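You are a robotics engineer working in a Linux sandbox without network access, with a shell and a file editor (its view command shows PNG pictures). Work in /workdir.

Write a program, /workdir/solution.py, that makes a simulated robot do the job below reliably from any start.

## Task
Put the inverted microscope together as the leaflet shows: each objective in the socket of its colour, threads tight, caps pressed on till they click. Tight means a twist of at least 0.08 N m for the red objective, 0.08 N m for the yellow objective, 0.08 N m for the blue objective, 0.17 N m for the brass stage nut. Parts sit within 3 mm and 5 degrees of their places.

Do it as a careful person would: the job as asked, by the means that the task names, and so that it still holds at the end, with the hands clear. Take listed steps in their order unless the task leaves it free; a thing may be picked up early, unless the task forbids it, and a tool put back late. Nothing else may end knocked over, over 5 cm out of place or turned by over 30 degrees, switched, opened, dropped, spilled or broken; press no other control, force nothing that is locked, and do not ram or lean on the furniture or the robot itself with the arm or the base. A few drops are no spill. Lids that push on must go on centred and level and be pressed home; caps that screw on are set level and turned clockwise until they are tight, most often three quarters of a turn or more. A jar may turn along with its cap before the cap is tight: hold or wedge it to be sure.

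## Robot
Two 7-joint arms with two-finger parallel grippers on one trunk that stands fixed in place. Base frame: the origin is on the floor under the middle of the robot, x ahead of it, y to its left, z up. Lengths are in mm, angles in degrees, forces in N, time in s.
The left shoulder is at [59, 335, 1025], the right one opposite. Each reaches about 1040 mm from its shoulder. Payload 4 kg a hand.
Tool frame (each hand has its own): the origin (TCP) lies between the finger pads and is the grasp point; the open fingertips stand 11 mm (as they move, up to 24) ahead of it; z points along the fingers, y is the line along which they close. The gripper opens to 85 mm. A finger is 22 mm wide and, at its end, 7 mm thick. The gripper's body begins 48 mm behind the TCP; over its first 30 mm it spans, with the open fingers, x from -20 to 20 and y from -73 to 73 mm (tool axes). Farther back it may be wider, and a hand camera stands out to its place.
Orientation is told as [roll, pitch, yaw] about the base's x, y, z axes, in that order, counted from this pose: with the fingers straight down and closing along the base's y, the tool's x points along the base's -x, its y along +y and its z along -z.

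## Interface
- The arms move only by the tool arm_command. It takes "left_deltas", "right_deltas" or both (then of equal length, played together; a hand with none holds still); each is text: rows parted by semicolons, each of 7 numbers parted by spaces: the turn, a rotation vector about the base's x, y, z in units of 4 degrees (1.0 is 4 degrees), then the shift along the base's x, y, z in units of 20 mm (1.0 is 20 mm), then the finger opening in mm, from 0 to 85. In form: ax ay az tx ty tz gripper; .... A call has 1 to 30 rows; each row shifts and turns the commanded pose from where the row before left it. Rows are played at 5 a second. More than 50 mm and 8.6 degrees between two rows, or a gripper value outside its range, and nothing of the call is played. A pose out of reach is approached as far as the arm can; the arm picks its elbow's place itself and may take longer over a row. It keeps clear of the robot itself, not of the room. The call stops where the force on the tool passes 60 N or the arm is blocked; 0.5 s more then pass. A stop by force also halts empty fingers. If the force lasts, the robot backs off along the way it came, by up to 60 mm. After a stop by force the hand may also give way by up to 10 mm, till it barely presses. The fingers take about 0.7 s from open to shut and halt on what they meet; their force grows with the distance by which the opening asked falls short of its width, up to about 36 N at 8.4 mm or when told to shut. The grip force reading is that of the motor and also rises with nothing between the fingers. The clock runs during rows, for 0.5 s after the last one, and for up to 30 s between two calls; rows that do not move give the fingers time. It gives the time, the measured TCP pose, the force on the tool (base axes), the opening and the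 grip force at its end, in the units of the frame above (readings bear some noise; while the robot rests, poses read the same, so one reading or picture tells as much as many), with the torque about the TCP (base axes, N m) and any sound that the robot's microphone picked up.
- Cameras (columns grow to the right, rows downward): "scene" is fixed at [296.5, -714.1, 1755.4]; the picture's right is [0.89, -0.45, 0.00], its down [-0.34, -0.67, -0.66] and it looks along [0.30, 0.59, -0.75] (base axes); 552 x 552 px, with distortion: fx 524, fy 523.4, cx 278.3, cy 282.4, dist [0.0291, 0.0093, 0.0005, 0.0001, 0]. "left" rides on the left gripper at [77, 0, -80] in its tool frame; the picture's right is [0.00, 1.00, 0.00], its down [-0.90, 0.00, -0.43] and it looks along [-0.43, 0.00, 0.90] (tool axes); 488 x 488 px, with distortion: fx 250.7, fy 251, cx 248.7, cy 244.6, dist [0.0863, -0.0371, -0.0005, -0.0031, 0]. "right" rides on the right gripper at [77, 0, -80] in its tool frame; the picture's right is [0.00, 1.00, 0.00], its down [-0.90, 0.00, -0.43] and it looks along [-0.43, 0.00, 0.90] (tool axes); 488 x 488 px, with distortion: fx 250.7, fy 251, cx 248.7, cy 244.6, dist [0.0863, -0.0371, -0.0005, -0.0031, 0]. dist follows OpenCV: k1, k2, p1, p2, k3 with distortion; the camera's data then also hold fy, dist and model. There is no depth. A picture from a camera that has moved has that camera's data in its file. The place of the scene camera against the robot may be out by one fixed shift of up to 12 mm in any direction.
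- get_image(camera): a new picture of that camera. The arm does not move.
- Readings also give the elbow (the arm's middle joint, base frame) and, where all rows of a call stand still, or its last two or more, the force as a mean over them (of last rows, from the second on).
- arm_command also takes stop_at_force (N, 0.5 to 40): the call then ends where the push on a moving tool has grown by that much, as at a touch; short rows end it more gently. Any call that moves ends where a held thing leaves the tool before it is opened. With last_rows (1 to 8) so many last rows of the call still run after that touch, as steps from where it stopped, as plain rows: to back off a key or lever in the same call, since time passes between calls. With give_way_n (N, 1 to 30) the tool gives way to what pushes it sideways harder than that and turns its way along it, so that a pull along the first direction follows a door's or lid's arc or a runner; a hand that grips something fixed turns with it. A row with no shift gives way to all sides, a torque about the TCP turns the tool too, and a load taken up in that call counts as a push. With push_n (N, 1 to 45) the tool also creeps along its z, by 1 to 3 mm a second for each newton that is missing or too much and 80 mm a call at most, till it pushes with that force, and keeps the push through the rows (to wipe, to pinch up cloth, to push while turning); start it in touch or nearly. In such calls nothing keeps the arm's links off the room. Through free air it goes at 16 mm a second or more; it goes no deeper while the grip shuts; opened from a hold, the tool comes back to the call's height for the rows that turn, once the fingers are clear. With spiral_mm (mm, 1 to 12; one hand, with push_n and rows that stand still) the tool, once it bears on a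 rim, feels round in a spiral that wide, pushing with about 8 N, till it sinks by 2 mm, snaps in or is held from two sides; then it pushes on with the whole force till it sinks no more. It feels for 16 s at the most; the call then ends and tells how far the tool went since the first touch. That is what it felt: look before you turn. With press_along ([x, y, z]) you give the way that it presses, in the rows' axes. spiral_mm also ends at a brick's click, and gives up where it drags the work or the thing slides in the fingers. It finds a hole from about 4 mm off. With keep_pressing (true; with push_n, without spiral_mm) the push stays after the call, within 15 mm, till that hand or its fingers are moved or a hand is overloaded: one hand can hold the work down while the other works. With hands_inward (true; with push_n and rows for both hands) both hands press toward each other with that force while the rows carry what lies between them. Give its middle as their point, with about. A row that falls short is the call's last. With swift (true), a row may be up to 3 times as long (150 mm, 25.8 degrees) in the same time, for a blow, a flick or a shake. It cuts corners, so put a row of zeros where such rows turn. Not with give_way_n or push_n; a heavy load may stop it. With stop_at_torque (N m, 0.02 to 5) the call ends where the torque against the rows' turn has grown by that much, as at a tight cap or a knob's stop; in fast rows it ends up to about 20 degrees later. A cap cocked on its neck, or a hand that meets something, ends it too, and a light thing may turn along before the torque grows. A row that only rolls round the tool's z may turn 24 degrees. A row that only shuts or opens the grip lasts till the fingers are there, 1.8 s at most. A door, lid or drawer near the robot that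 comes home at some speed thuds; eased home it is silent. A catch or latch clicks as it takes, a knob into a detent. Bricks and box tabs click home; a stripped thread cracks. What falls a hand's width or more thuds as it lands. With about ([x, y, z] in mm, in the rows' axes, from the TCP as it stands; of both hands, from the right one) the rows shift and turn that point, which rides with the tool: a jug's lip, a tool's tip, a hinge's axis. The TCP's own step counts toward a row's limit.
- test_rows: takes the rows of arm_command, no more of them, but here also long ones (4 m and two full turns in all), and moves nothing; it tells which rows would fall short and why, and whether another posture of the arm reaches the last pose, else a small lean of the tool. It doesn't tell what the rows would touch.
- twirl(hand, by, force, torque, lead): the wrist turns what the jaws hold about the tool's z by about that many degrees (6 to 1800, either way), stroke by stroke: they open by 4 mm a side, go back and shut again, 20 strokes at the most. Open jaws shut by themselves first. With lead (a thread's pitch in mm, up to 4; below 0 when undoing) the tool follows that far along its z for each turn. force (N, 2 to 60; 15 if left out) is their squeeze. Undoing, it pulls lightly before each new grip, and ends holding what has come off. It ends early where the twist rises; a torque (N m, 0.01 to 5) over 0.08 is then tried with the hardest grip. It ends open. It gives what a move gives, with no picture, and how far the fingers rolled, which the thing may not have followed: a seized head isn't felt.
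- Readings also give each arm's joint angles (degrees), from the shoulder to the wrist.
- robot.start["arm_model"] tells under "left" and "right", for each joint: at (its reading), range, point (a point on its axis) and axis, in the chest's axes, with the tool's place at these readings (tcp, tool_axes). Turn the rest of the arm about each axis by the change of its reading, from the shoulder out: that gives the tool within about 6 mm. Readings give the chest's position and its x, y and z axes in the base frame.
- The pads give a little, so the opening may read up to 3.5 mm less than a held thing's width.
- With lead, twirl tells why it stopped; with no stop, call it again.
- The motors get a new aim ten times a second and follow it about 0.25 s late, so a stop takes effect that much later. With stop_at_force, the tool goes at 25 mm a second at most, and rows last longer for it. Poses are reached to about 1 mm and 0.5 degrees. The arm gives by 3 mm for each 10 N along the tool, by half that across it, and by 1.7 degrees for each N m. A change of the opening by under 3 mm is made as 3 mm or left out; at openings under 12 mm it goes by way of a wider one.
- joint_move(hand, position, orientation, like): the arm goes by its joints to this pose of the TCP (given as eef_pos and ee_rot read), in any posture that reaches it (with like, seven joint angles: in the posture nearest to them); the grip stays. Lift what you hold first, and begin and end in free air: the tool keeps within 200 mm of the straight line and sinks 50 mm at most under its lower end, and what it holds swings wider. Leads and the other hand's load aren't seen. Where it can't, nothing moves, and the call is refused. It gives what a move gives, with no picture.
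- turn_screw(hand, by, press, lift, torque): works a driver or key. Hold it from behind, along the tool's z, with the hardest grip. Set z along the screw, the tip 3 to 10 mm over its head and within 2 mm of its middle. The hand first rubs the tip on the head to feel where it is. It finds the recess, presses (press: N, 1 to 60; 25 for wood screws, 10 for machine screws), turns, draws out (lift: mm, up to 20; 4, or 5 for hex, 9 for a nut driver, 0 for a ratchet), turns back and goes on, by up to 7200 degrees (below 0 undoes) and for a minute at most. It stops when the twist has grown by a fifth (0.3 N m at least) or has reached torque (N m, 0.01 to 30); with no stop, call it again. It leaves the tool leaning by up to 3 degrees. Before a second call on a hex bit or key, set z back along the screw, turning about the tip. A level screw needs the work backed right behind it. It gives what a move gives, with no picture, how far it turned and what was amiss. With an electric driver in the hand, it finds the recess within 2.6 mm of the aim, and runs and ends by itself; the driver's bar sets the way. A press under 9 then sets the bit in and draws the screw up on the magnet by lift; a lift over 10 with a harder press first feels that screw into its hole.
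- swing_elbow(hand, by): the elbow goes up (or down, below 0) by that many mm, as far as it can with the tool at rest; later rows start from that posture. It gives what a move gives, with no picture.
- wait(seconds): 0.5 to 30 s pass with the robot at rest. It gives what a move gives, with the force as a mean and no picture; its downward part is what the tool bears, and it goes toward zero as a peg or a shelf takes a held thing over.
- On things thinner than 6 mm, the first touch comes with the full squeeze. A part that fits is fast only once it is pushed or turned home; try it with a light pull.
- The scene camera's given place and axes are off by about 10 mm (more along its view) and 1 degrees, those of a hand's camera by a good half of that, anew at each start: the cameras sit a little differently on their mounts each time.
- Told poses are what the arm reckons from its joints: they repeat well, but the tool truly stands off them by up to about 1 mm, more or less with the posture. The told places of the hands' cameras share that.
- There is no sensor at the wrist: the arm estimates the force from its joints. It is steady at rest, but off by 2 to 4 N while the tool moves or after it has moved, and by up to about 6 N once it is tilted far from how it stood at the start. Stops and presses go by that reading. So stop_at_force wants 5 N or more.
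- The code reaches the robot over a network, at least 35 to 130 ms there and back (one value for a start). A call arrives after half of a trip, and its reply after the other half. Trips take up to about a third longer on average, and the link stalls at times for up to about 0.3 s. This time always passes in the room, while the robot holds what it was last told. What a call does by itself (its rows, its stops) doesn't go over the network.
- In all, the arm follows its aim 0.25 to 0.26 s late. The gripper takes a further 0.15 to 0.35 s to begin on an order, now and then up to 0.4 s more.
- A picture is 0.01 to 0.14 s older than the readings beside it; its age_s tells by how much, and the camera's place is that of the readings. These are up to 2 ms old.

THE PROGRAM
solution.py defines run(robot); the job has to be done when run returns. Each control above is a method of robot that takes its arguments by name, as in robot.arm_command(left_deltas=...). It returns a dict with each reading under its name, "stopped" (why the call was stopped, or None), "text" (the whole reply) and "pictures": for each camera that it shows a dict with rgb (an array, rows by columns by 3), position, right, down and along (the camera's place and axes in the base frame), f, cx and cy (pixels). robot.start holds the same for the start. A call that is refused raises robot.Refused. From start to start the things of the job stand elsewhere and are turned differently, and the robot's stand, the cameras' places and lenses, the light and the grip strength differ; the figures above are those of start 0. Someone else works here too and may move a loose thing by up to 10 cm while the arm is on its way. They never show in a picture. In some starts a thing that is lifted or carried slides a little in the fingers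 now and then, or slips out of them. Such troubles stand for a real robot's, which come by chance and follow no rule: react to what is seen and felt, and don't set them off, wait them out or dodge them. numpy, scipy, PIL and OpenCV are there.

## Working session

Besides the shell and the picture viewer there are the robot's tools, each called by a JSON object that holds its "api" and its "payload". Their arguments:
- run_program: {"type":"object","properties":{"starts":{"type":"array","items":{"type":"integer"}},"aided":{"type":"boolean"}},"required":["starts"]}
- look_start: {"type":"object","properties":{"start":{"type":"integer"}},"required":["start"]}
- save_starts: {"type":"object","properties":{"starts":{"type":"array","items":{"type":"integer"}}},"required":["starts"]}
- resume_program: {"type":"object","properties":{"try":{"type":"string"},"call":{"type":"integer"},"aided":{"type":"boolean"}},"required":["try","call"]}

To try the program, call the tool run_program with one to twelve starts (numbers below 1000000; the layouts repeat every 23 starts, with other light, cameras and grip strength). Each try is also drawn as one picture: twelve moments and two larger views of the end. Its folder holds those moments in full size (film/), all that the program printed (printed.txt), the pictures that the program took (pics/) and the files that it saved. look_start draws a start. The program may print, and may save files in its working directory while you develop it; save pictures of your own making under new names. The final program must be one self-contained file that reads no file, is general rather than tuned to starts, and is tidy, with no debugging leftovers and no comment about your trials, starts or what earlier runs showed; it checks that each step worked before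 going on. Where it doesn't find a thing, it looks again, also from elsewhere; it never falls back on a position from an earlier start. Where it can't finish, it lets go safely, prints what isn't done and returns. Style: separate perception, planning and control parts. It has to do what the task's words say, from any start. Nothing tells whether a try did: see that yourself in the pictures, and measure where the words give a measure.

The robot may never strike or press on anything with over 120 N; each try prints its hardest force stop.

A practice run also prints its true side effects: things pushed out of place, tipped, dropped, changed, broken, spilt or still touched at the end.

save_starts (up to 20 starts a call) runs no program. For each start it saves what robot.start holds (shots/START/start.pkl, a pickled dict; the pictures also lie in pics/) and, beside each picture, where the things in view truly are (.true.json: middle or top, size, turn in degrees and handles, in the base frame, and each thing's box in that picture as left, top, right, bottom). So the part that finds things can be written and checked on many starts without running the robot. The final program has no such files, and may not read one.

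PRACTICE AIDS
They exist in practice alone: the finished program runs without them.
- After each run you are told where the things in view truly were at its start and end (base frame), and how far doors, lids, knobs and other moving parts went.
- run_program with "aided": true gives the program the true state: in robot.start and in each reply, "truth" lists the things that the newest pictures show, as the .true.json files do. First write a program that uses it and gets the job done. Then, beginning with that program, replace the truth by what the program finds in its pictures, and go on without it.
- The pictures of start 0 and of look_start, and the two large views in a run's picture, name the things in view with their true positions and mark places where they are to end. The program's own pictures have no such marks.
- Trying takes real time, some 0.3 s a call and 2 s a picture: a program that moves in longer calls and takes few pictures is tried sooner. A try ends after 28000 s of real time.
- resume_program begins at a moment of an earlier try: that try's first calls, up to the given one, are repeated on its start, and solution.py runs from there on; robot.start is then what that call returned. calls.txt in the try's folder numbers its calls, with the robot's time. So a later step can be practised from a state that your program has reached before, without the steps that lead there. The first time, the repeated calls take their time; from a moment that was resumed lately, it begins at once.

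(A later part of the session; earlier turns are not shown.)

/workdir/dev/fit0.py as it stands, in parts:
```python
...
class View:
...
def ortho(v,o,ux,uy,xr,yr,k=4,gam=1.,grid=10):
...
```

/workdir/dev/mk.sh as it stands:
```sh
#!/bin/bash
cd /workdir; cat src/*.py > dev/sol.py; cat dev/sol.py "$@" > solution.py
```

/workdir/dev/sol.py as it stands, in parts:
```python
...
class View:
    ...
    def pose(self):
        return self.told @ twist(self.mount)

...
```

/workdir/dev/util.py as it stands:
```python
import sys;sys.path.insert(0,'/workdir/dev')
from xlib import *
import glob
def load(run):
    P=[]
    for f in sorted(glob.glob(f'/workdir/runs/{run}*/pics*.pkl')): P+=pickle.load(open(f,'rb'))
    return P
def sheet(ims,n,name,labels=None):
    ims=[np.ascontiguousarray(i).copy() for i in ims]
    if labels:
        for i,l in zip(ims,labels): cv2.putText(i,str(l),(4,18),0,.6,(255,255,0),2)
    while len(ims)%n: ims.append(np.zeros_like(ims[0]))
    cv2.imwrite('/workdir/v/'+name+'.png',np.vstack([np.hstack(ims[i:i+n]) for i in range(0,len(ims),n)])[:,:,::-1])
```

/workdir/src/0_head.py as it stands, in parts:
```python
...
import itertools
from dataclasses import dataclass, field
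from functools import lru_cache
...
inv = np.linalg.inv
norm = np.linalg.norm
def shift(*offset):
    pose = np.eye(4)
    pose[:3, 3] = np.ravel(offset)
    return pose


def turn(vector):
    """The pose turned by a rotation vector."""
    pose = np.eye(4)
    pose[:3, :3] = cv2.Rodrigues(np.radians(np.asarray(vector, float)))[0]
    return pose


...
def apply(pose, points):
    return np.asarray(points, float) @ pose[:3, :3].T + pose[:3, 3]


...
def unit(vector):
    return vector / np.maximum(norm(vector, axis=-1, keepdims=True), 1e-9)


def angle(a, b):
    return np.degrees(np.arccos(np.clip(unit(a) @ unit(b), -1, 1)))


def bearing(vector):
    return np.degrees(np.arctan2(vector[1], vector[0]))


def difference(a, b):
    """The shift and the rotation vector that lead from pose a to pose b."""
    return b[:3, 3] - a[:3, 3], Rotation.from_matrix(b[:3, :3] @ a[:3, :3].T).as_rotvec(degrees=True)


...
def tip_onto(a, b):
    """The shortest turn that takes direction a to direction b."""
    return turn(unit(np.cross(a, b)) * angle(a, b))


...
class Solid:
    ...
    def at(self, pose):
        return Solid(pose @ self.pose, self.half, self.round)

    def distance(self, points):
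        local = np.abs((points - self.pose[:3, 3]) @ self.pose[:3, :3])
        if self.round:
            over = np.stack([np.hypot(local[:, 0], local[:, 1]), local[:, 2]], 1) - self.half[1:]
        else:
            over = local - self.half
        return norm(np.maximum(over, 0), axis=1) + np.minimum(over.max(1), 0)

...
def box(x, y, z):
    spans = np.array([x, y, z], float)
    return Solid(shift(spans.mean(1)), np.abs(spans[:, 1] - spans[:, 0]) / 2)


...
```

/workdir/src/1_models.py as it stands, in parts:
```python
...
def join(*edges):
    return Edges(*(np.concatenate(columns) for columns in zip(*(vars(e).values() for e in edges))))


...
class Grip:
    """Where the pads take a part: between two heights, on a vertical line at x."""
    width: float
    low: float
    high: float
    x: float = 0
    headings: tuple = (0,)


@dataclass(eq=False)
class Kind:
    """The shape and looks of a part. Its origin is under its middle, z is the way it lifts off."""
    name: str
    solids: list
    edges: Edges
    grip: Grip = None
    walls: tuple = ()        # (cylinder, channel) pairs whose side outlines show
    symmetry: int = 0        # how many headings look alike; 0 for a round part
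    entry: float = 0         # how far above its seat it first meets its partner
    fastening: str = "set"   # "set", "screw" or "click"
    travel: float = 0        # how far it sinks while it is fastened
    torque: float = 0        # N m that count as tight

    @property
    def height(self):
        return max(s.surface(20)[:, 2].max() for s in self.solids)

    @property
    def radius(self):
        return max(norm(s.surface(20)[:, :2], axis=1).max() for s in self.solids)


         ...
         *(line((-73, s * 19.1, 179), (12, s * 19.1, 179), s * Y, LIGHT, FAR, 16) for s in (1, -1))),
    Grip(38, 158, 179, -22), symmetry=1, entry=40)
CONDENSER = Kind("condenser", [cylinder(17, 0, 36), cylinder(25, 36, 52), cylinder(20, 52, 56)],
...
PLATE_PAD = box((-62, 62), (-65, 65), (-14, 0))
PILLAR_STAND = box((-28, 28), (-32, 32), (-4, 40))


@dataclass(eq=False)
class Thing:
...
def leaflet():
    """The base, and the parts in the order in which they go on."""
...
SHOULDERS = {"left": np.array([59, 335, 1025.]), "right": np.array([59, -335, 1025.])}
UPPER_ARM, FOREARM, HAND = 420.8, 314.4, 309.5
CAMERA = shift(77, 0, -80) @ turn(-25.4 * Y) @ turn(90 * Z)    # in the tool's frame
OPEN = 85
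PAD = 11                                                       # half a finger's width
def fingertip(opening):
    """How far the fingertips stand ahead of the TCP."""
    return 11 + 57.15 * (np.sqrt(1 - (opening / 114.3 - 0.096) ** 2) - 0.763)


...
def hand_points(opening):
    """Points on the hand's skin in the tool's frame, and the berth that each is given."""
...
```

View /workdir/v/a.png

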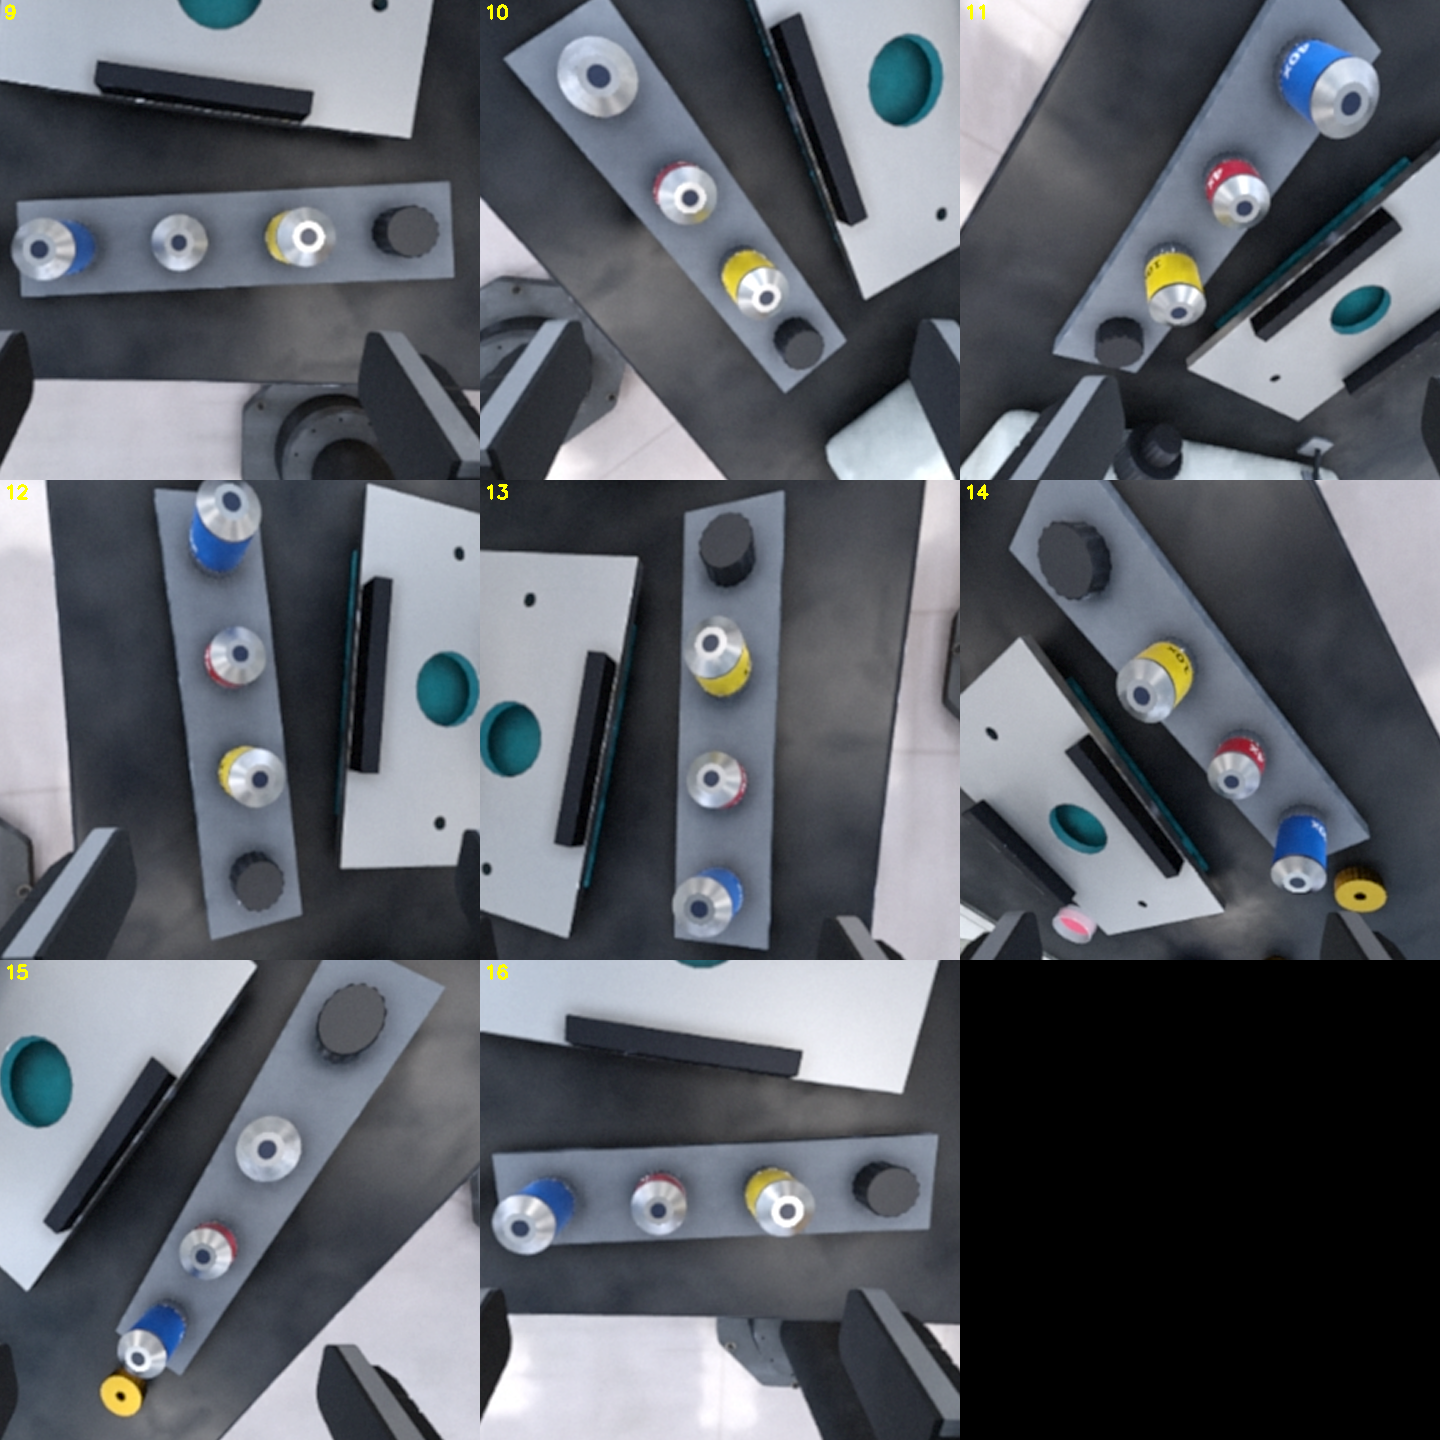

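```bash
cd /workdir && cat runs/007_start0/printed.txt | cut -c1-200; sed -n 1,24p runs/005_start0/printed.txt | cut -c1-190; tail -22 runs/005_start0/printed.txt | cut -c1-250; head -12 runs/007_start0/calls.txt | cut -c1-200
```

```text
[0.02, 0.06, -0.09, 0.07, 0.03] 21.2 (-123.0, [973.0, 1006.0])
[-0.01, 0.0, 0.1, 0.05, 0.12] 17.5 (157.0, [973.0, 1006.0])
[0.03, 0.1, 0.1, 0.17, 0.02] 17.0 (77.0, [973.0, 1005.0])
[0.01, 0.11, 0.09, 0.13, 0.11] 20.7 (-3.0, [973.0, 1005.0])
[-0.01, -0.04, 0.06, 0.17, 0.12] 16.6 (-83.0, [973.0, 1005.0])
[0.05, 0.08, 0.21, 0.3, 0.32] 20.7 (-123.0, [973.0, 1005.0])
[0.1, 0.19, 0.11, 0.27, 0.18] 17.2 (-123.0, [973.0, 1005.0])
[-0.05, 0.28, 0.29, 0.28, 0.59] 35.4 (-123.0, [973.0, 1005.0])
[0.04, 0.25, 0.3, 0.36, 0.47] 35.7 (-123.0, [973.0, 1005.0])
jmove left [ 450  400 1200] [  0.  20. 180.] -> [449.6, 400.4, 1200.1] [0.0, 20.1, 179.9] [-6.2, -2.8, 7.5, 84.4, -4.4, 78.9, 13.9] 8.3
jmove right [ 450 -400 1200] [  0.  20. 180.] -> [449.6, -400.1, 1199.9] [0.0, 20.3, -179.9] [-5.1, -3.0, 8.5, 84.7, -4.3, 78.5, 13.8] 15.4
[567.3907456  271.50701998 941.28740995] [  0.  12. 175.]
above 17.2 [568.2, 271.3, 1001.4] [-0.2, 11.9, 175.1] F [0.8, -1.1, 0.3] T [0.0, 0.05, 0.04] w 40.1 0.1 
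wait 18.2 [567.8, 271.2, 1001.2] [0.0, 12.0, 175.1] F [0.2, -1.1, 0.5] T [0.08, -0.04, 0.0] w 40.1 0.1 
wait 19.3 [567.8, 271.2, 1001.2] [0.0, 12.0, 175.1] F [0.2, -1.1, 0.5] T [0.09, -0.06, 0.0] w 40.1 0.1 
wait 20.4 [567.8, 271.2, 1001.2] [0.0, 12.0, 175.1] F [0.3, -1.1, 0.4] T [0.09, -0.05, 0.0] w 40.1 0.1 
zero 21.1 [567.8, 271.2, 1001.2] [0.0, 12.0, 175.1] F [0.3, -1.1, 0.3] T [0.09, -0.04, 0.0] w 40.1 0.0 
zero 21.9 [567.8, 271.2, 1001.2] [0.0, 12.0, 175.1] F [0.2, -1.0, 0.5] T [0.06, -0.05, 0.0] w 40.1 0.2 
zero 22.7 [567.8, 271.2, 1001.2] [0.0, 12.0, 175.1] F [0.3, -1.1, 0.5] T [0.09, -0.04, 0.0] w 40.1 0.1 
+x.3 23.4 [567.8, 271.2, 1001.2] [0.0, 12.0, 175.1] F [0.3, -1.3, 0.5] T [0.1, -0.03, 0.01] w 40.1 0.0 
+x.3 24.2 [567.8, 271.2, 1001.2] [0.0, 12.0, 175.1] F [0.2, -1.1, 0.4] T [0.08, -0.06, -0.01] w 40.1 0.1 
+x.3 24.9 [568.6, 271.7, 1001.2] [0.0, 12.0, 175.2] F [0.5, -0.5, 0.3] T [0.07, 0.13, -0.07] w 39.6 0.0 
+x.3 25.7 [568.4, 271.5, 1001.6] [0.0, 12.0, 175.1] F [0.7, -0.5, 0.2] T [0.07, 0.14, -0.07] w 39.6 0.1 
+x.3 26.5 [568.5, 271.5, 1001.6] [0.0, 12.0, 175.1] F [0.9, -0.5, 0.3] T [0.08, 0.17, -0.06] w 39.6 0.0 
-y.3 27.2 [568.5, 271.4, 1001.5] [0.0, 12.0, 175.1] F [0.8, -0.5, 0.2] T [0.08, 0.16, -0.06] w 39.6 0.1 
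-y.3 28.0 [569.3, 270.8, 1001.3] [0.0, 12.0, 175.1] F [-0.6, 0.3, -0.3] T [-0.16, -0.05, -0.02] w 39.6 0.1 
-y.3 28.8 [569.2, 270.8, 1001.3] [0.0, 12.0, 175.1] F [-0.5, 0.3, -0.3] T [-0.15, -0.03, -0.03] w 39.6 0.0 
-y.3 29.5 [569.2, 270.8, 1001.3] [0.0, 12.0, 175.1] F [-0.6, 0.4, -0.4] T [-0.19, -0.04, -0.03] w 39.6 0.1 
-y.3 30.3 [568.8, 270.1, 1001.5] [0.0, 12.0, 175.1] F [-0.2, -0.4, 0.0] T [-0.09, 0.0, 0.03] w 39.6 0.0 
corr 31.1 [567.7, 271.5, 1001.6] [0.0, 12.0, 175.1] F [1.3, -1.7, 0.7] T [0.17, 0.19, 0.1] w 40.1 0.0 
corr 31.8 [567.8, 271.4, 1001.3] [0.0, 12.0, 175.1] F [1.2, -1.7, 0.5] T [0.18, 0.17, 0.09] w 39.6 0.0 
corr 32.6 [567.0, 271.8, 1001.3] [0.0, 12.0, 174.6] F [1.4, -1.1, -0.2] T [0.14, 0.2, 0.07] w 39.6 0.0 
down 34.2 [567.7, 270.8, 940.6] [0.0, 12.0, 175.1] F [0.4, -1.1, 0.2] T [0.01, 0.07, 0.17] w 39.6 0.2 
turn 71.2 [663.8, 55.7, 1012.7] [-2.8, 12.8, 84.4] F [0.4, 18.3, 3.4] T [0.02, -0.37, 0.27] w 0.0 25.9 {'stops so far': '1, the hardest at 75 N'}
t: 71.2
left_eef_pos: [663.8, 55.7, 1012.7]
left_ee_rot: [-2.8, 12.8, 84.4]
left_ft_force: [0.4, 18.3, 3.4]
left_wrist_torque: [0.02, -0.37, 0.27]
left_gripper_width: 0.0
left_finger_force: 25.9
left_joint angles: [10.9, 50.8, -26.9, 38.8, 9.8, 86.0, 67.9]
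left_elbow: [380.2, 274.8, 1292.9]
right_eef_pos: [608.7, -96.9, 1065.5]
right_ee_rot: [-62.2, 13.9, 155.7]
right_ft_force: [-4.0, 1.6, -1.0]
right_wrist_torque: [0.31, -0.27, -0.23]
right_gripper_width: 85.2
right_finger_force: 0.1
right_joint angles: [5.9, 23.2, 8.8, 107.9, -88.6, 53.5, 48.1]
right_elbow: [227.0, -317.9, 1411.0]
left joints allow a turn about the tool's z of: [120.0, -260.0]
chest position: [0.2, 0.6, 1024.7]
chest axes: [[1.0, 0.0001, -0.0001], [-0.0001, 1.0, -0.0005], [0.0001, 0.0005, 1.0]]
stops so far: 1, the hardest at 75 N
1 8.3 s joint_move
2 15.4 s joint_move
3 17.2 s arm_command
4 18.2 s wait
5 19.3 s wait
6 20.4 s wait
7 21.1 s arm_command
8 21.9 s arm_command
9 22.7 s arm_command
10 23.4 s arm_command
11 24.2 s arm_command
12 24.9 s arm_command
```

```bash
cd /workdir/dev && cat > t3.py <<'E'
from fit0 import *
P=load('003')
for i,p in enumerate(P): print(i,p['tag'],np.round(p['position']))
sheet([cv2.resize(p['rgb'],(300,300)) for p in P],4,'a',list(range(len(P))))
E
python t3.py
```

```text
0 all [ 748.  328. 1175.]
1 1 [ 848.  456. 1164.]
2 2 [ 850.  455. 1164.]
3 3 [ 865.  422. 1162.]
4 4 [ 904.  276. 1160.]
5 5 [ 910.  196. 1161.]
6 10 [ 865.  194. 1088.]
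7 9 [ 863.  275. 1090.]
8 8 [ 860.  356. 1090.]
9 7 [ 856.  438. 1089.]
10 6 [ 853.  498. 1088.]
11 11 [ 809.  517. 1018.]
12 12 [ 813.  436. 1016.]
13 13 [ 816.  355. 1018.]
14 14 [ 819.  272. 1018.]
15 15 [ 820.  192. 1018.]
```

```bash
cd /workdir && grep -E '^(hover|corr|dn|zero)' runs/005_start0/printed.txt | tail -16 | cut -c1-130; cd dev; cat c4.py | head -30; python -c "
import pickle;L=pickle.load(open('layouts.pkl','rb'));print(type(L),str(L[0])[:600])"
```

```text
corr 31.8 [567.8, 271.4, 1001.3] [0.0, 12.0, 175.1] F [1.2, -1.7, 0.5] T [0.18, 0.17, 0.09] w 39.6 0.0 
corr 32.6 [567.0, 271.8, 1001.3] [0.0, 12.0, 174.6] F [1.4, -1.1, -0.2] T [0.14, 0.2, 0.07] w 39.6 0.0 
corr 35.0 [566.8, 271.9, 941.9] [0.0, 12.0, 175.2] F [0.7, -1.1, 0.2] T [0.01, 0.08, 0.11] w 40.1 0.2 
hover 53.8 [655.3, 31.5, 1015.1] [0.3, 11.9, 153.1] F [-0.6, -0.9, 0.3] T [0.13, -0.01, 0.08] w 22.8 36.1 
corr 54.5 [655.7, 29.6, 1013.9] [-0.2, 11.9, 152.9] F [-0.2, -0.7, 0.6] T [0.05, -0.07, 0.02] w 22.8 35.9 
dn 55.5 [655.8, 29.6, 1012.8] [-0.2, 11.9, 152.9] F [-0.5, -0.5, 0.4] T [0.0, -0.08, 0.14] w 22.8 35.4 
dn 56.2 [655.6, 30.7, 1011.2] [-0.4, 11.8, 152.9] F [-1.2, 1.6, 0.5] T [0.08, -0.12, 0.11] w 22.3 35.8 
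dn 57.0 [655.5, 30.7, 1011.2] [-0.4, 11.9, 152.9] F [0.4, 1.7, 0.8] T [0.09, -0.1, 0.14] w 22.3 36.3 
dn 57.7 [655.5, 30.7, 1011.2] [-0.4, 11.9, 153.0] F [0.3, 2.1, 2.3] T [0.09, -0.08, 0.15] w 22.3 35.8 
dn 58.5 [655.5, 30.7, 1011.2] [-0.4, 11.9, 153.0] F [0.1, 2.2, 3.5] T [0.1, -0.09, 0.15] w 22.3 35.9 
dn 59.3 [655.5, 30.7, 1011.2] [-0.4, 12.0, 153.0] F [0.1, 2.2, 4.7] T [0.1, -0.05, 0.15] w 22.3 36.1 
dn 60.0 [655.5, 30.7, 1011.2] [-0.4, 12.0, 153.0] F [-0.1, 2.4, 5.8] T [0.07, -0.06, 0.15] w 22.3 36.2 
dn 60.8 [655.4, 30.8, 1011.2] [-0.4, 12.1, 153.0] F [-0.1, 2.4, 6.9] T [0.08, -0.04, 0.15] w 22.3 35.5 
dn 61.6 [655.4, 30.8, 1011.2] [-0.4, 12.1, 153.0] F [-0.2, 2.5, 8.2] T [0.07, -0.03, 0.16] w 22.3 36.1 
zero 62.3 [655.4, 30.8, 1011.2] [-0.4, 12.1, 153.0] F [-0.3, 2.4, 8.3] T [0.07, -0.04, 0.15] w 22.3 36.1 
zero 63.1 [655.4, 30.8, 1011.2] [-0.4, 12.2, 153.0] F [-0.4, 2.6, 8.2] T [0.06, -0.07, 0.15] w 22.3 35.6 
from fit0 import *
import json
out={}
for s in range(20):
    d=pickle.load(open(f'../shots/{s}/start.pkl','rb'));v=View(d['pictures']['scene'])
    xs=np.arange(400,950,2.);ys=np.arange(-400,400,2.);X=np.stack([*np.meshgrid(xs,ys,indexing='ij'),np.full((len(xs),len(ys)),976.)],2)
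    im=cv2.remap(v.img,v.proj(X).reshape(len(xs),len(ys),2).astype('f'),None,1);r,g,b=im.transpose(2,0,1)
    a=np.arange(-10,11)*2.;rr=np.hypot(*np.meshgrid(a,a));k=((rr>7)&(rr<14))*1.;k=k/k.sum()-(rr>17)*1./(rr>17).sum()
    S=[cv2.filter2D(np.clip(m,0,80),-1,k) for m in(r-np.maximum(g,b),np.minimum(r,g)-b,b-r)]
    best=(0,)
    for yaw in range(-40,41):
        T=np.min([np.roll(m,tuple(-np.round((Rz(yaw+a)@[16.5,0,0])[:2]).astype(int)),(0,1)) for m,a in zip(S,(90,0,-90))],0)
        if T.max()>best[0]: best=(T.max(),X.reshape(-1,3)[T.argmax()],yaw)
    T={}
    for c in ['scene','left','right']:
        for t in json.load(open(f'../shots/{s}/pics/000_{c}.true.json'))['things']: T[(t['name'],tuple(t['centre']))]=t
    o=best[1]*[1,1,0]+[0,0,900];R=Rz(best[2]);out[s]=(o,best[2],list(T.values()))
    def rch(h,p): return int(wr(h,o+R@p,RD))
    print(s,int(best[0]),o[:2],best[2],'yel',rch('left',[33,0,110]),rch('right',[33,0,110]),'blue',rch('left',[0,-33,115]),'nutL',rch('left',[33,70,160]),'nutR',rch('left',[33,-70,160]),rch('right',[33,-70,160]),'lamp',rch('left',[33,0,300]),rch('right',[33,0,300]),''.join(k[0][0] for k in sorted(T,key=lambda k:k[1][1]) if 'obj' in k[0] or 'stopper' in k[0]))
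pickle.dump(out,open('layouts.pkl','wb'))
for n in sorted({t['name'] for t in out[0][2]}):
    A=np.array([[*(Rz(y).T@(t['centre']-o))[:2],t['yaw']+90-y,*t['centre'][:2]] for o,y,T in out.values() for t in T if t['name']==n]);print(n,A.min(0).round(),A.max(0).round(),{tuple(t['size']) for o,y,T in out.values() for t in T if t['name']==n})
<class 'dict'> (array([660.,   2., 900.]), -12, [{'name': 'stage plate', 'centre': [681.0, 239.0, 925.0], 'size': [184.0, 110.0, 22.0], 'yaw': -106.0, 'tilt': 0, 'foot_top_z': [914.0, 936.0], 'box': [479, 362, 498, 384]}, {'name': 'blue dish ring', 'centre': [758.0, 406.0, 908.0], 'size': [52.0, 52.0, 16.0], 'yaw': -99.0, 'tilt': 0, 'foot_top_z': [900.0, 916.0]}, {'name': 'pink culture dish', 'centre': [802.0, 294.0, 906.0], 'size': [36.0, 36.0, 13.0], 'yaw': -91.0, 'tilt': 0, 'foot_top_z': [900.0, 913.0]}, {'name': 'binocular head', 'centre': [535.0, -158.0, 941.0], 'size': [96.0, 87.0, 81.0], 'yaw': -87.0,
```

```bash
cd /workdir/dev && cat > t3.py <<'E'
from fit0 import *
L=pickle.load(open('layouts.pkl','rb'));ims=[]
S=[0,2,3,7,12,14]
for s in S:
    d=pickle.load(open(f'../shots/{s}/start.pkl','rb'));v=View(d['pictures']['scene']);o,y,_=L[s];R=Rz(y)
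    ims.append(ortho(v,o,-R[:,1],R[:,0],(-650,650),(-300,600),k=.5,gam=.8,grid=100))
sheet(ims,2,'a',S)
E
python t3.py
```

```text
(no output)
```

View /workdir/v/a.png

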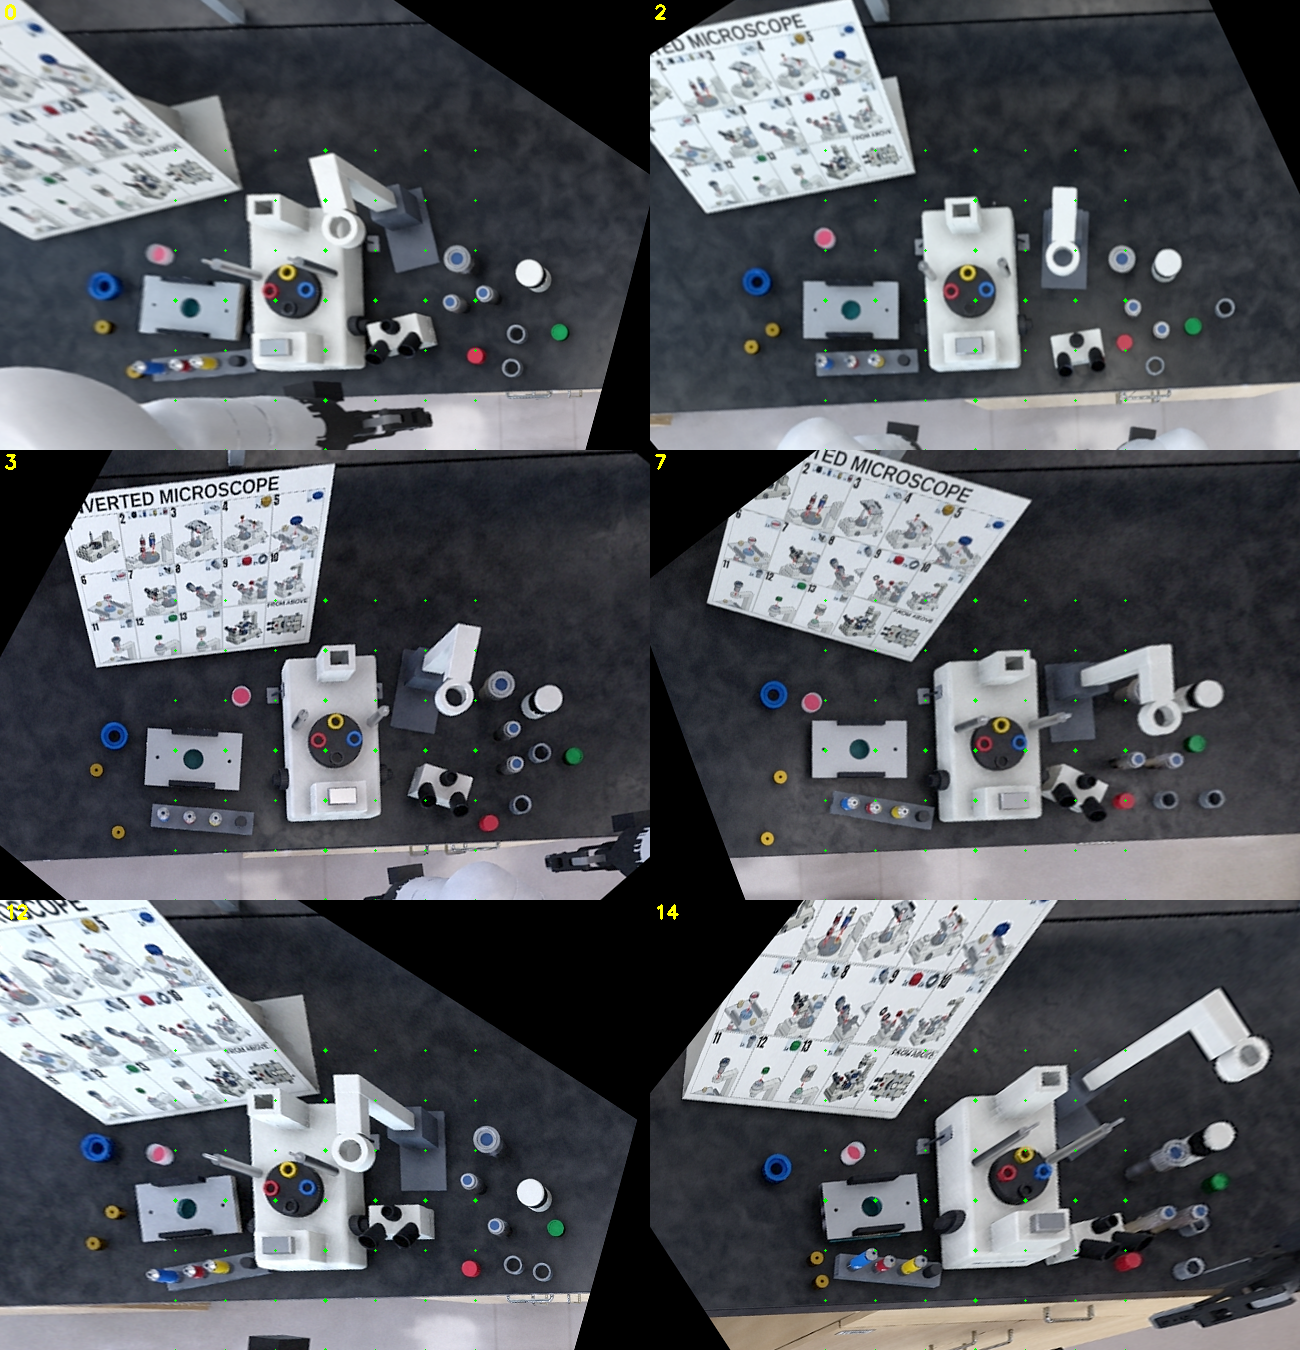

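```bash
cd /workdir && cat > src/3_planning.py <<'E'
# ======================================================================================
# Planning
# ======================================================================================

REACH = 720            # how far a wrist is sent from its shoulder
APPROACH = 55          # the straight stretch before and after a grasp
HOVER = 7              # the gap between a part and its partner for the last look


def wrap(degrees):
    return (degrees + 180) % 360 - 180


def pointing(heading, lean):
    """Tool axes: fingers down, camera toward the heading, fingertips leaned the same way."""
    return turn(heading * Z) @ turn(-lean * Y) @ turn(180 * X)


def wrist(tool):
    return tool[:3, 3] - HAND * tool[:3, 2]


def elbow(side, tool):
    reach = wrist(tool) - SHOULDERS[side]
    along = (UPPER_ARM ** 2 - FOREARM ** 2 + reach @ reach) / (2 * norm(reach))
    up = unit(Z - unit(reach) * unit(reach)[2])
    return SHOULDERS[side] + unit(reach) * along + up * np.sqrt(max(UPPER_ARM ** 2 - along ** 2, 0))


def reachable(side, tool):
    """Whether an arm takes this pose with its elbow up and its wrist away from all limits."""
    reach, forearm = wrist(tool) - SHOULDERS[side], wrist(tool) - elbow(side, tool)
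    roll = angle(np.cross(tool[:3, 2], forearm), tool[:3, 1])
    return norm(reach) < REACH + 1 and norm(reach[:2]) > 269 and 12 < angle(forearm, tool[:3, 2]) < 112 and roll < 160


def within_reach(side, tool):
    """The pose shifted level, toward the shoulder or away from it, until the wrist can be there."""
    reach = wrist(tool) - SHOULDERS[side]
    out = np.clip(norm(reach[:2]), 330, np.sqrt(max(REACH ** 2 - reach[2] ** 2, 1)))
    return shift(*(unit(reach[:2]) * out - reach[:2]), 0) @ tool


def gap(points, berths, solids, enough=30):
    """The least distance from points to solids, less the points' berths; at most `enough`."""
    least = enough
    for solid in solids:
        near = norm(points - solid.pose[:3, 3], axis=1) - berths < norm(solid.half) + least
        if near.any():
            least = min(least, (solid.distance(points[near]) - berths[near]).min())
    return least


def clearance(side, tool, opening, solids, load=np.zeros((0, 3))):
    """The room around the forearm, the hand and its load (points in the tool's frame)."""
    points, berths = hand_points(round(opening))
    forearm = np.linspace(wrist(tool), elbow(side, tool), 8)
    return gap(np.vstack([apply(tool, np.vstack([points, load])), forearm]),
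               np.r_[berths, np.zeros(len(load)), np.full(8, 65)], solids)


def sweep(side, a, b):
    """Poses from a to b. The hand turns the way that keeps its camera off the shoulder's side."""
    tilts, headings = [], []
    for tool in (a, b):
        tilt, outward = tip_onto(-Z, tool[:3, 2]), bearing(wrist(tool) - SHOULDERS[side])
        tilts.append(difference(np.eye(4), tilt)[1])
        headings.append(outward + wrap(bearing((inv(tilt) @ tool)[:3, 0]) - outward))
    turning = np.hypot(headings[1] - headings[0], norm(tilts[1] - tilts[0]))
    count = int(max(norm(b[:3, 3] - a[:3, 3]) / 30, turning / 7)) + 1
    steps = zip(*(np.linspace(*ends, count + 1)[1:] for ends in ((a[:3, 3], b[:3, 3]), tilts, headings)))
    return [shift(position) @ turn(tilt) @ pointing(heading, 0) for position, tilt, heading in steps]


def route(side, start, goal, opening, solids, load):
    """Poses that lead up, across and down at the lowest clear height; None if there is no way."""
    wanted = min(15, *(clearance(side, end, opening, solids, load) - 2 for end in (start, goal)))
    low, high = sorted([start[2, 3], goal[2, 3]])
    for level, retreat in [(low, 0), *itertools.product(np.arange(high, high + 300, 35), (0, 90, 180))]:
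        corners = [start, goal]
        if level > low:
            back = [-retreat * unit((end[:3, 3] - SHOULDERS[side]) * [1, 1, 0]) for end in corners]
            corners[1:1] = [within_reach(side, shift(b + (level - end[2, 3]) * Z) @ end)
                            for b, end in zip(back, corners)]
        poses = [pose if reachable(side, pose) else within_reach(side, pose)
                 for a, b in zip(corners, corners[1:]) for pose in sweep(side, a, b)][:-1]
        if all(clearance(side, pose, opening, solids, load) >= wanted for pose in poses):
            return poses + [goal]
    return None


def viewpoint(side, target, distance, solids, heading=0, lean=25):
    """A tool pose whose camera faces a point from about that far, leaned as far as reach demands."""
    outward = bearing(target - SHOULDERS[side])
    for stretch, more in itertools.product((1, 0.8, 1.3), range(0, 50, 5)):
        axes = pointing(outward, lean + more) @ turn(-heading * Z)
        tool = shift(target - apply(axes @ CAMERA, np.array([0, -0.15, 1]) * distance * stretch)) @ axes
        tool = tool if norm((wrist(tool) - SHOULDERS[side])[:2]) > 330 else within_reach(side, tool)
        if reachable(side, tool) and clearance(side, tool, OPEN, solids) > 20:
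            return tool
    return None


def grasp(grip, heading, lean):
    """The tool's pose in a part's frame. The pads' lowest corners come down to the grip's low end."""
    slope, rise = max(np.tan(np.radians(lean)), 1e-6), min((grip.high - grip.low) / 2, 12)
    inset = (min(rise / slope, 2 * PAD * np.hypot(1, slope) - rise * slope) - rise * slope) / 2
    return (shift(grip.x, 0, grip.low) @ turn(heading * Z) @ shift(-inset, 0, 0)
            @ pointing(0, lean) @ shift(PAD, 0, -fingertip(grip.width)))


def raised(tool, part_pose, height):
    """A tool pose shifted along a part's axis."""
    return shift(height * part_pose[:3, 2]) @ tool


@dataclass
class Hold:
    """A way to have a part in the hand: `tool` is the tool's pose while the part is at `part`."""
    side: str
    part: np.ndarray
    tool: np.ndarray
    cost: float
    stroke: float = 0        # how far the hand can turn the part clockwise from here


def holds(side, kind, pose, lean, headings, lift, opening, solids):
    """The holds of a part at a pose, by heading, that the arm reaches, also when lifted, with room to spare."""
    found = {}
    for heading in headings:
        tool = pose @ grasp(kind.grip, heading, lean)
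        if reachable(side, tool) and reachable(side, raised(tool, pose, lift)):
            room = min(clearance(side, raised(tool, pose, h), opening, solids) for h in (0, lift / 2))
            sideways = abs(wrap(bearing(tool[:3, 0]) - bearing(pose[:3, 3] - SHOULDERS[side])))
            if room > 1:
                found[heading] = Hold(side, pose, tool, 60 / min(room, 15) + sideways / 25)
    return found


def with_strokes(found, step):
    """Rate holds by how far they can turn on through the neighbouring ones."""
    for heading, hold in found.items():
        while hold.stroke < 120 and (heading - hold.stroke - step) % 360 in found:
            hold.stroke += step
    return {heading: replace(hold, cost=hold.cost + 2500 / hold.stroke)
            for heading, hold in found.items() if hold.stroke >= 30}


def plan_transfer(part, solids):
    """The cheapest pair of holds, at the part's pose and at its place, with one grasp; or None."""
    kind, best, step = part.kind, (np.inf, None), 10
    headings = kind.grip.headings if kind.symmetry else range(0, 360, step)
    flips = [turn(a * Z) for a in range(0, 360, 360 // max(kind.symmetry, 1))]
    for lean, side in itertools.product(range(0, 66, 5), SHOULDERS):
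        base_cost = abs(lean - 8)
        if base_cost + 8 > best[0]:
            continue
        for flip in flips:
            picks = holds(side, kind, part.pose @ flip, lean, headings, kind.lift, kind.grip.wide, solids)
            for other in flips if picks else ():
                places = holds(side, kind, part.place @ other, lean, headings, kind.entry + HOVER + 3,
                               kind.grip.loose, solids)
                if kind.fastening == "screw":
                    places = with_strokes(places, step)
                for (a, pick), (b, place) in itertools.product(picks.items(), places.items()):
                    cost = base_cost + pick.cost + place.cost
                    if (a == b or not kind.symmetry) and cost < best[0]:
                        best = cost, (pick, place)
    return best[1]


E
python - <<'E'
import re
def sub(f,a,b):
    s=open(f).read();assert s.count(a)==1,(f,a,s.count(a));open(f,'w').write(s.replace(a,b))
sub('src/0_head.py','dataclass, field','dataclass, field, replace')
sub('src/1_models.py','''    headings: tuple = (0,)

''','''    headings: tuple = (0,)

    @property
    def wide(self):
        """The opening on the way to the part."""
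        return self.width + 16

    @property
    def loose(self):
        """The opening that lets it go."""
        return self.width + 9

''')
sub('src/1_models.py','''    fastening: str =''','''    lift: float = 20         # how far it has to rise straight from where it is kept
    fastening: str =''')
sub('src/1_models.py','symmetry=1, entry=40)','symmetry=1, entry=40, lift=55)')
sub('src/1_models.py','''PILLAR_STAND = box((-28, 28), (-32, 32), (-4, 40))
''','''PILLAR_STAND = box((-28, 28), (-32, 32), (-4, 40))
BENCH_TOP = box((-200, 600), (-1500, 1500), (-100, -10))     # in the frame of the microscope's base
BACKDROP = box((0, 300), (-800, 800), (0, 420)).at(shift(165, 0, 0) @ turn(28 * Y))    # the leaflet's ground
''')
E
cat > dev/ed.py <<'E'
def sub(f,a,b):
    f='/workdir/src/'+{'h':'0_head','m':'1_models','p':'2_perception','l':'3_planning','c':'4_control','j':'5_job'}[f]+'.py' if len(f)==1 else f
    s=open(f).read();assert s.count(a)==1,(f,a,s.count(a));open(f,'w').write(s.replace(a,b))
E
cat > dev/t4.py <<'E'
import pickle,time,sys
from sol import *
L=pickle.load(open('layouts.pkl','rb'))
def world(s):
    o,y,T=L[s];base,parts=leaflet();base.pose=shift(o)@turn(y*Z);T=list(T)
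    for p in parts:
        t=next((t for t in T if t['name']==p.kind.name),None)
        if t is None:
            d={'red cap':(-110,-290),'lamp house':(70,-420)}.get(p.kind.name)
            if d: p.pose=base.pose@shift(*d,0)
            continue
        T.remove(t);p.pose=shift(*t['centre'][:2],t['foot_top_z'][0])@turn((t['yaw']+90)*Z)@shift({'binocular head':15.7,'lamp pillar':57}.get(t['name'],0),0,0)
    return base,parts
if __name__=='__main__':
  for s in map(int,sys.argv[1:]):
    base,parts=world(s);out=[];t0=time.time()
    for p in parts:
        if p.pose is not None:
            sol=[x for q in [base,*parts] if q is not p for x in q.solids]+[BENCH_TOP.at(base.pose),BACKDROP.at(base.pose)]
            r=plan_transfer(p,sol)
            n=''.join(w[:2] for w in p.kind.name.split()[-2:])
            out.append(n+':NONE' if r is None else '%s:%s%d/%d%s'%(n,r[0].side[0].upper(),round(angle(r[0].tool[:3,2],-Z)),r[0].cost+r[1].cost,'/%d'%r[1].stroke if r[1].stroke else ''))
        p.pose=p.place;p.done=True
    print(s,' '.join(out),round(time.time()-t0))
E
dev/mk.sh; cd dev; export OMP_NUM_THREADS=1; (python t4.py 0 2 3 & python t4.py 12 14 15; wait)
```

```text
12 sost:L10/17 reob:L10/37/120 yeob:L10/37/90 blob:L10/30/120 stpl:L10/14 stnu:L15/46/90 stnu:L10/39/120 diri:L10/21 cudi:L10/28 bihe:L15/17 ey:R10/10 ey:R10/10 reca:L10/16 grey:R10/11 lapi:L40/9 co:L35/22 grfi:L30/33 laho:L40/9 35
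14 sost:R10/24 reob:R10/32/120 yeob:R10/31/120 blob:R10/30/120 stpl:R10/11 stnu:R10/38/120 stnu:R10/38/120 diri:R40/24 cudi:R20/28 bihe:R10/12 ey:R10/11 ey:R10/10 reca:R5/17 grey:R10/11 lapi:R20/10 co:R10/17 grfi:R10/23 laho:R10/9 37
15 sost:R10/16 reob:R25/32/120 yeob:R20/34/110 blob:L25/37/100 stpl:R30/11 stnu:R40/39/120 stnu:L30/46/90 diri:L25/22 cudi:L25/29 bihe:R10/12 ey:R10/10 ey:R10/10 reca:R10/16 grey:R10/11 lapi:R45/9 co:R30/20 grfi:R30/34 laho:R30/9 36
0 sost:R10/16 reob:R25/32/120 yeob:R20/36/100 blob:L15/39/90 stpl:R30/11 stnu:R35/40/120 stnu:L25/43/100 diri:L20/22 cudi:L20/28 bihe:L10/12 ey:R10/11 ey:R10/10 reca:L10/16 grey:R10/11 lapi:R50/9 co:R35/20 grfi:R30/34 laho:R35/9 41
2 sost:L10/18 reob:L10/37/120 yeob:L5/29/120 blob:L10/30/120 stpl:L10/14 stnu:L15/42/110 stnu:L10/38/120 diri:L10/21 cudi:L10/28 bihe:L10/12 ey:R10/10 ey:R10/10 reca:L10/16 grey:R10/11 lapi:L35/9 co:L25/19 grfi:L25/32 laho:L40/9 36
3 sost:L10/18 reob:L20/40/90 yeob:L25/45/80 blob:L20/39/90 stpl:R40/11 stnu:L30/53/70 stnu:L25/46/90 diri:L20/22 cudi:L20/29 bihe:R10/11 ey:R10/10 ey:R10/10 reca:R10/16 grey:R10/11 lapi:L50/9 co:R40/21 grfi:R35/35 laho:R40/10 36
```

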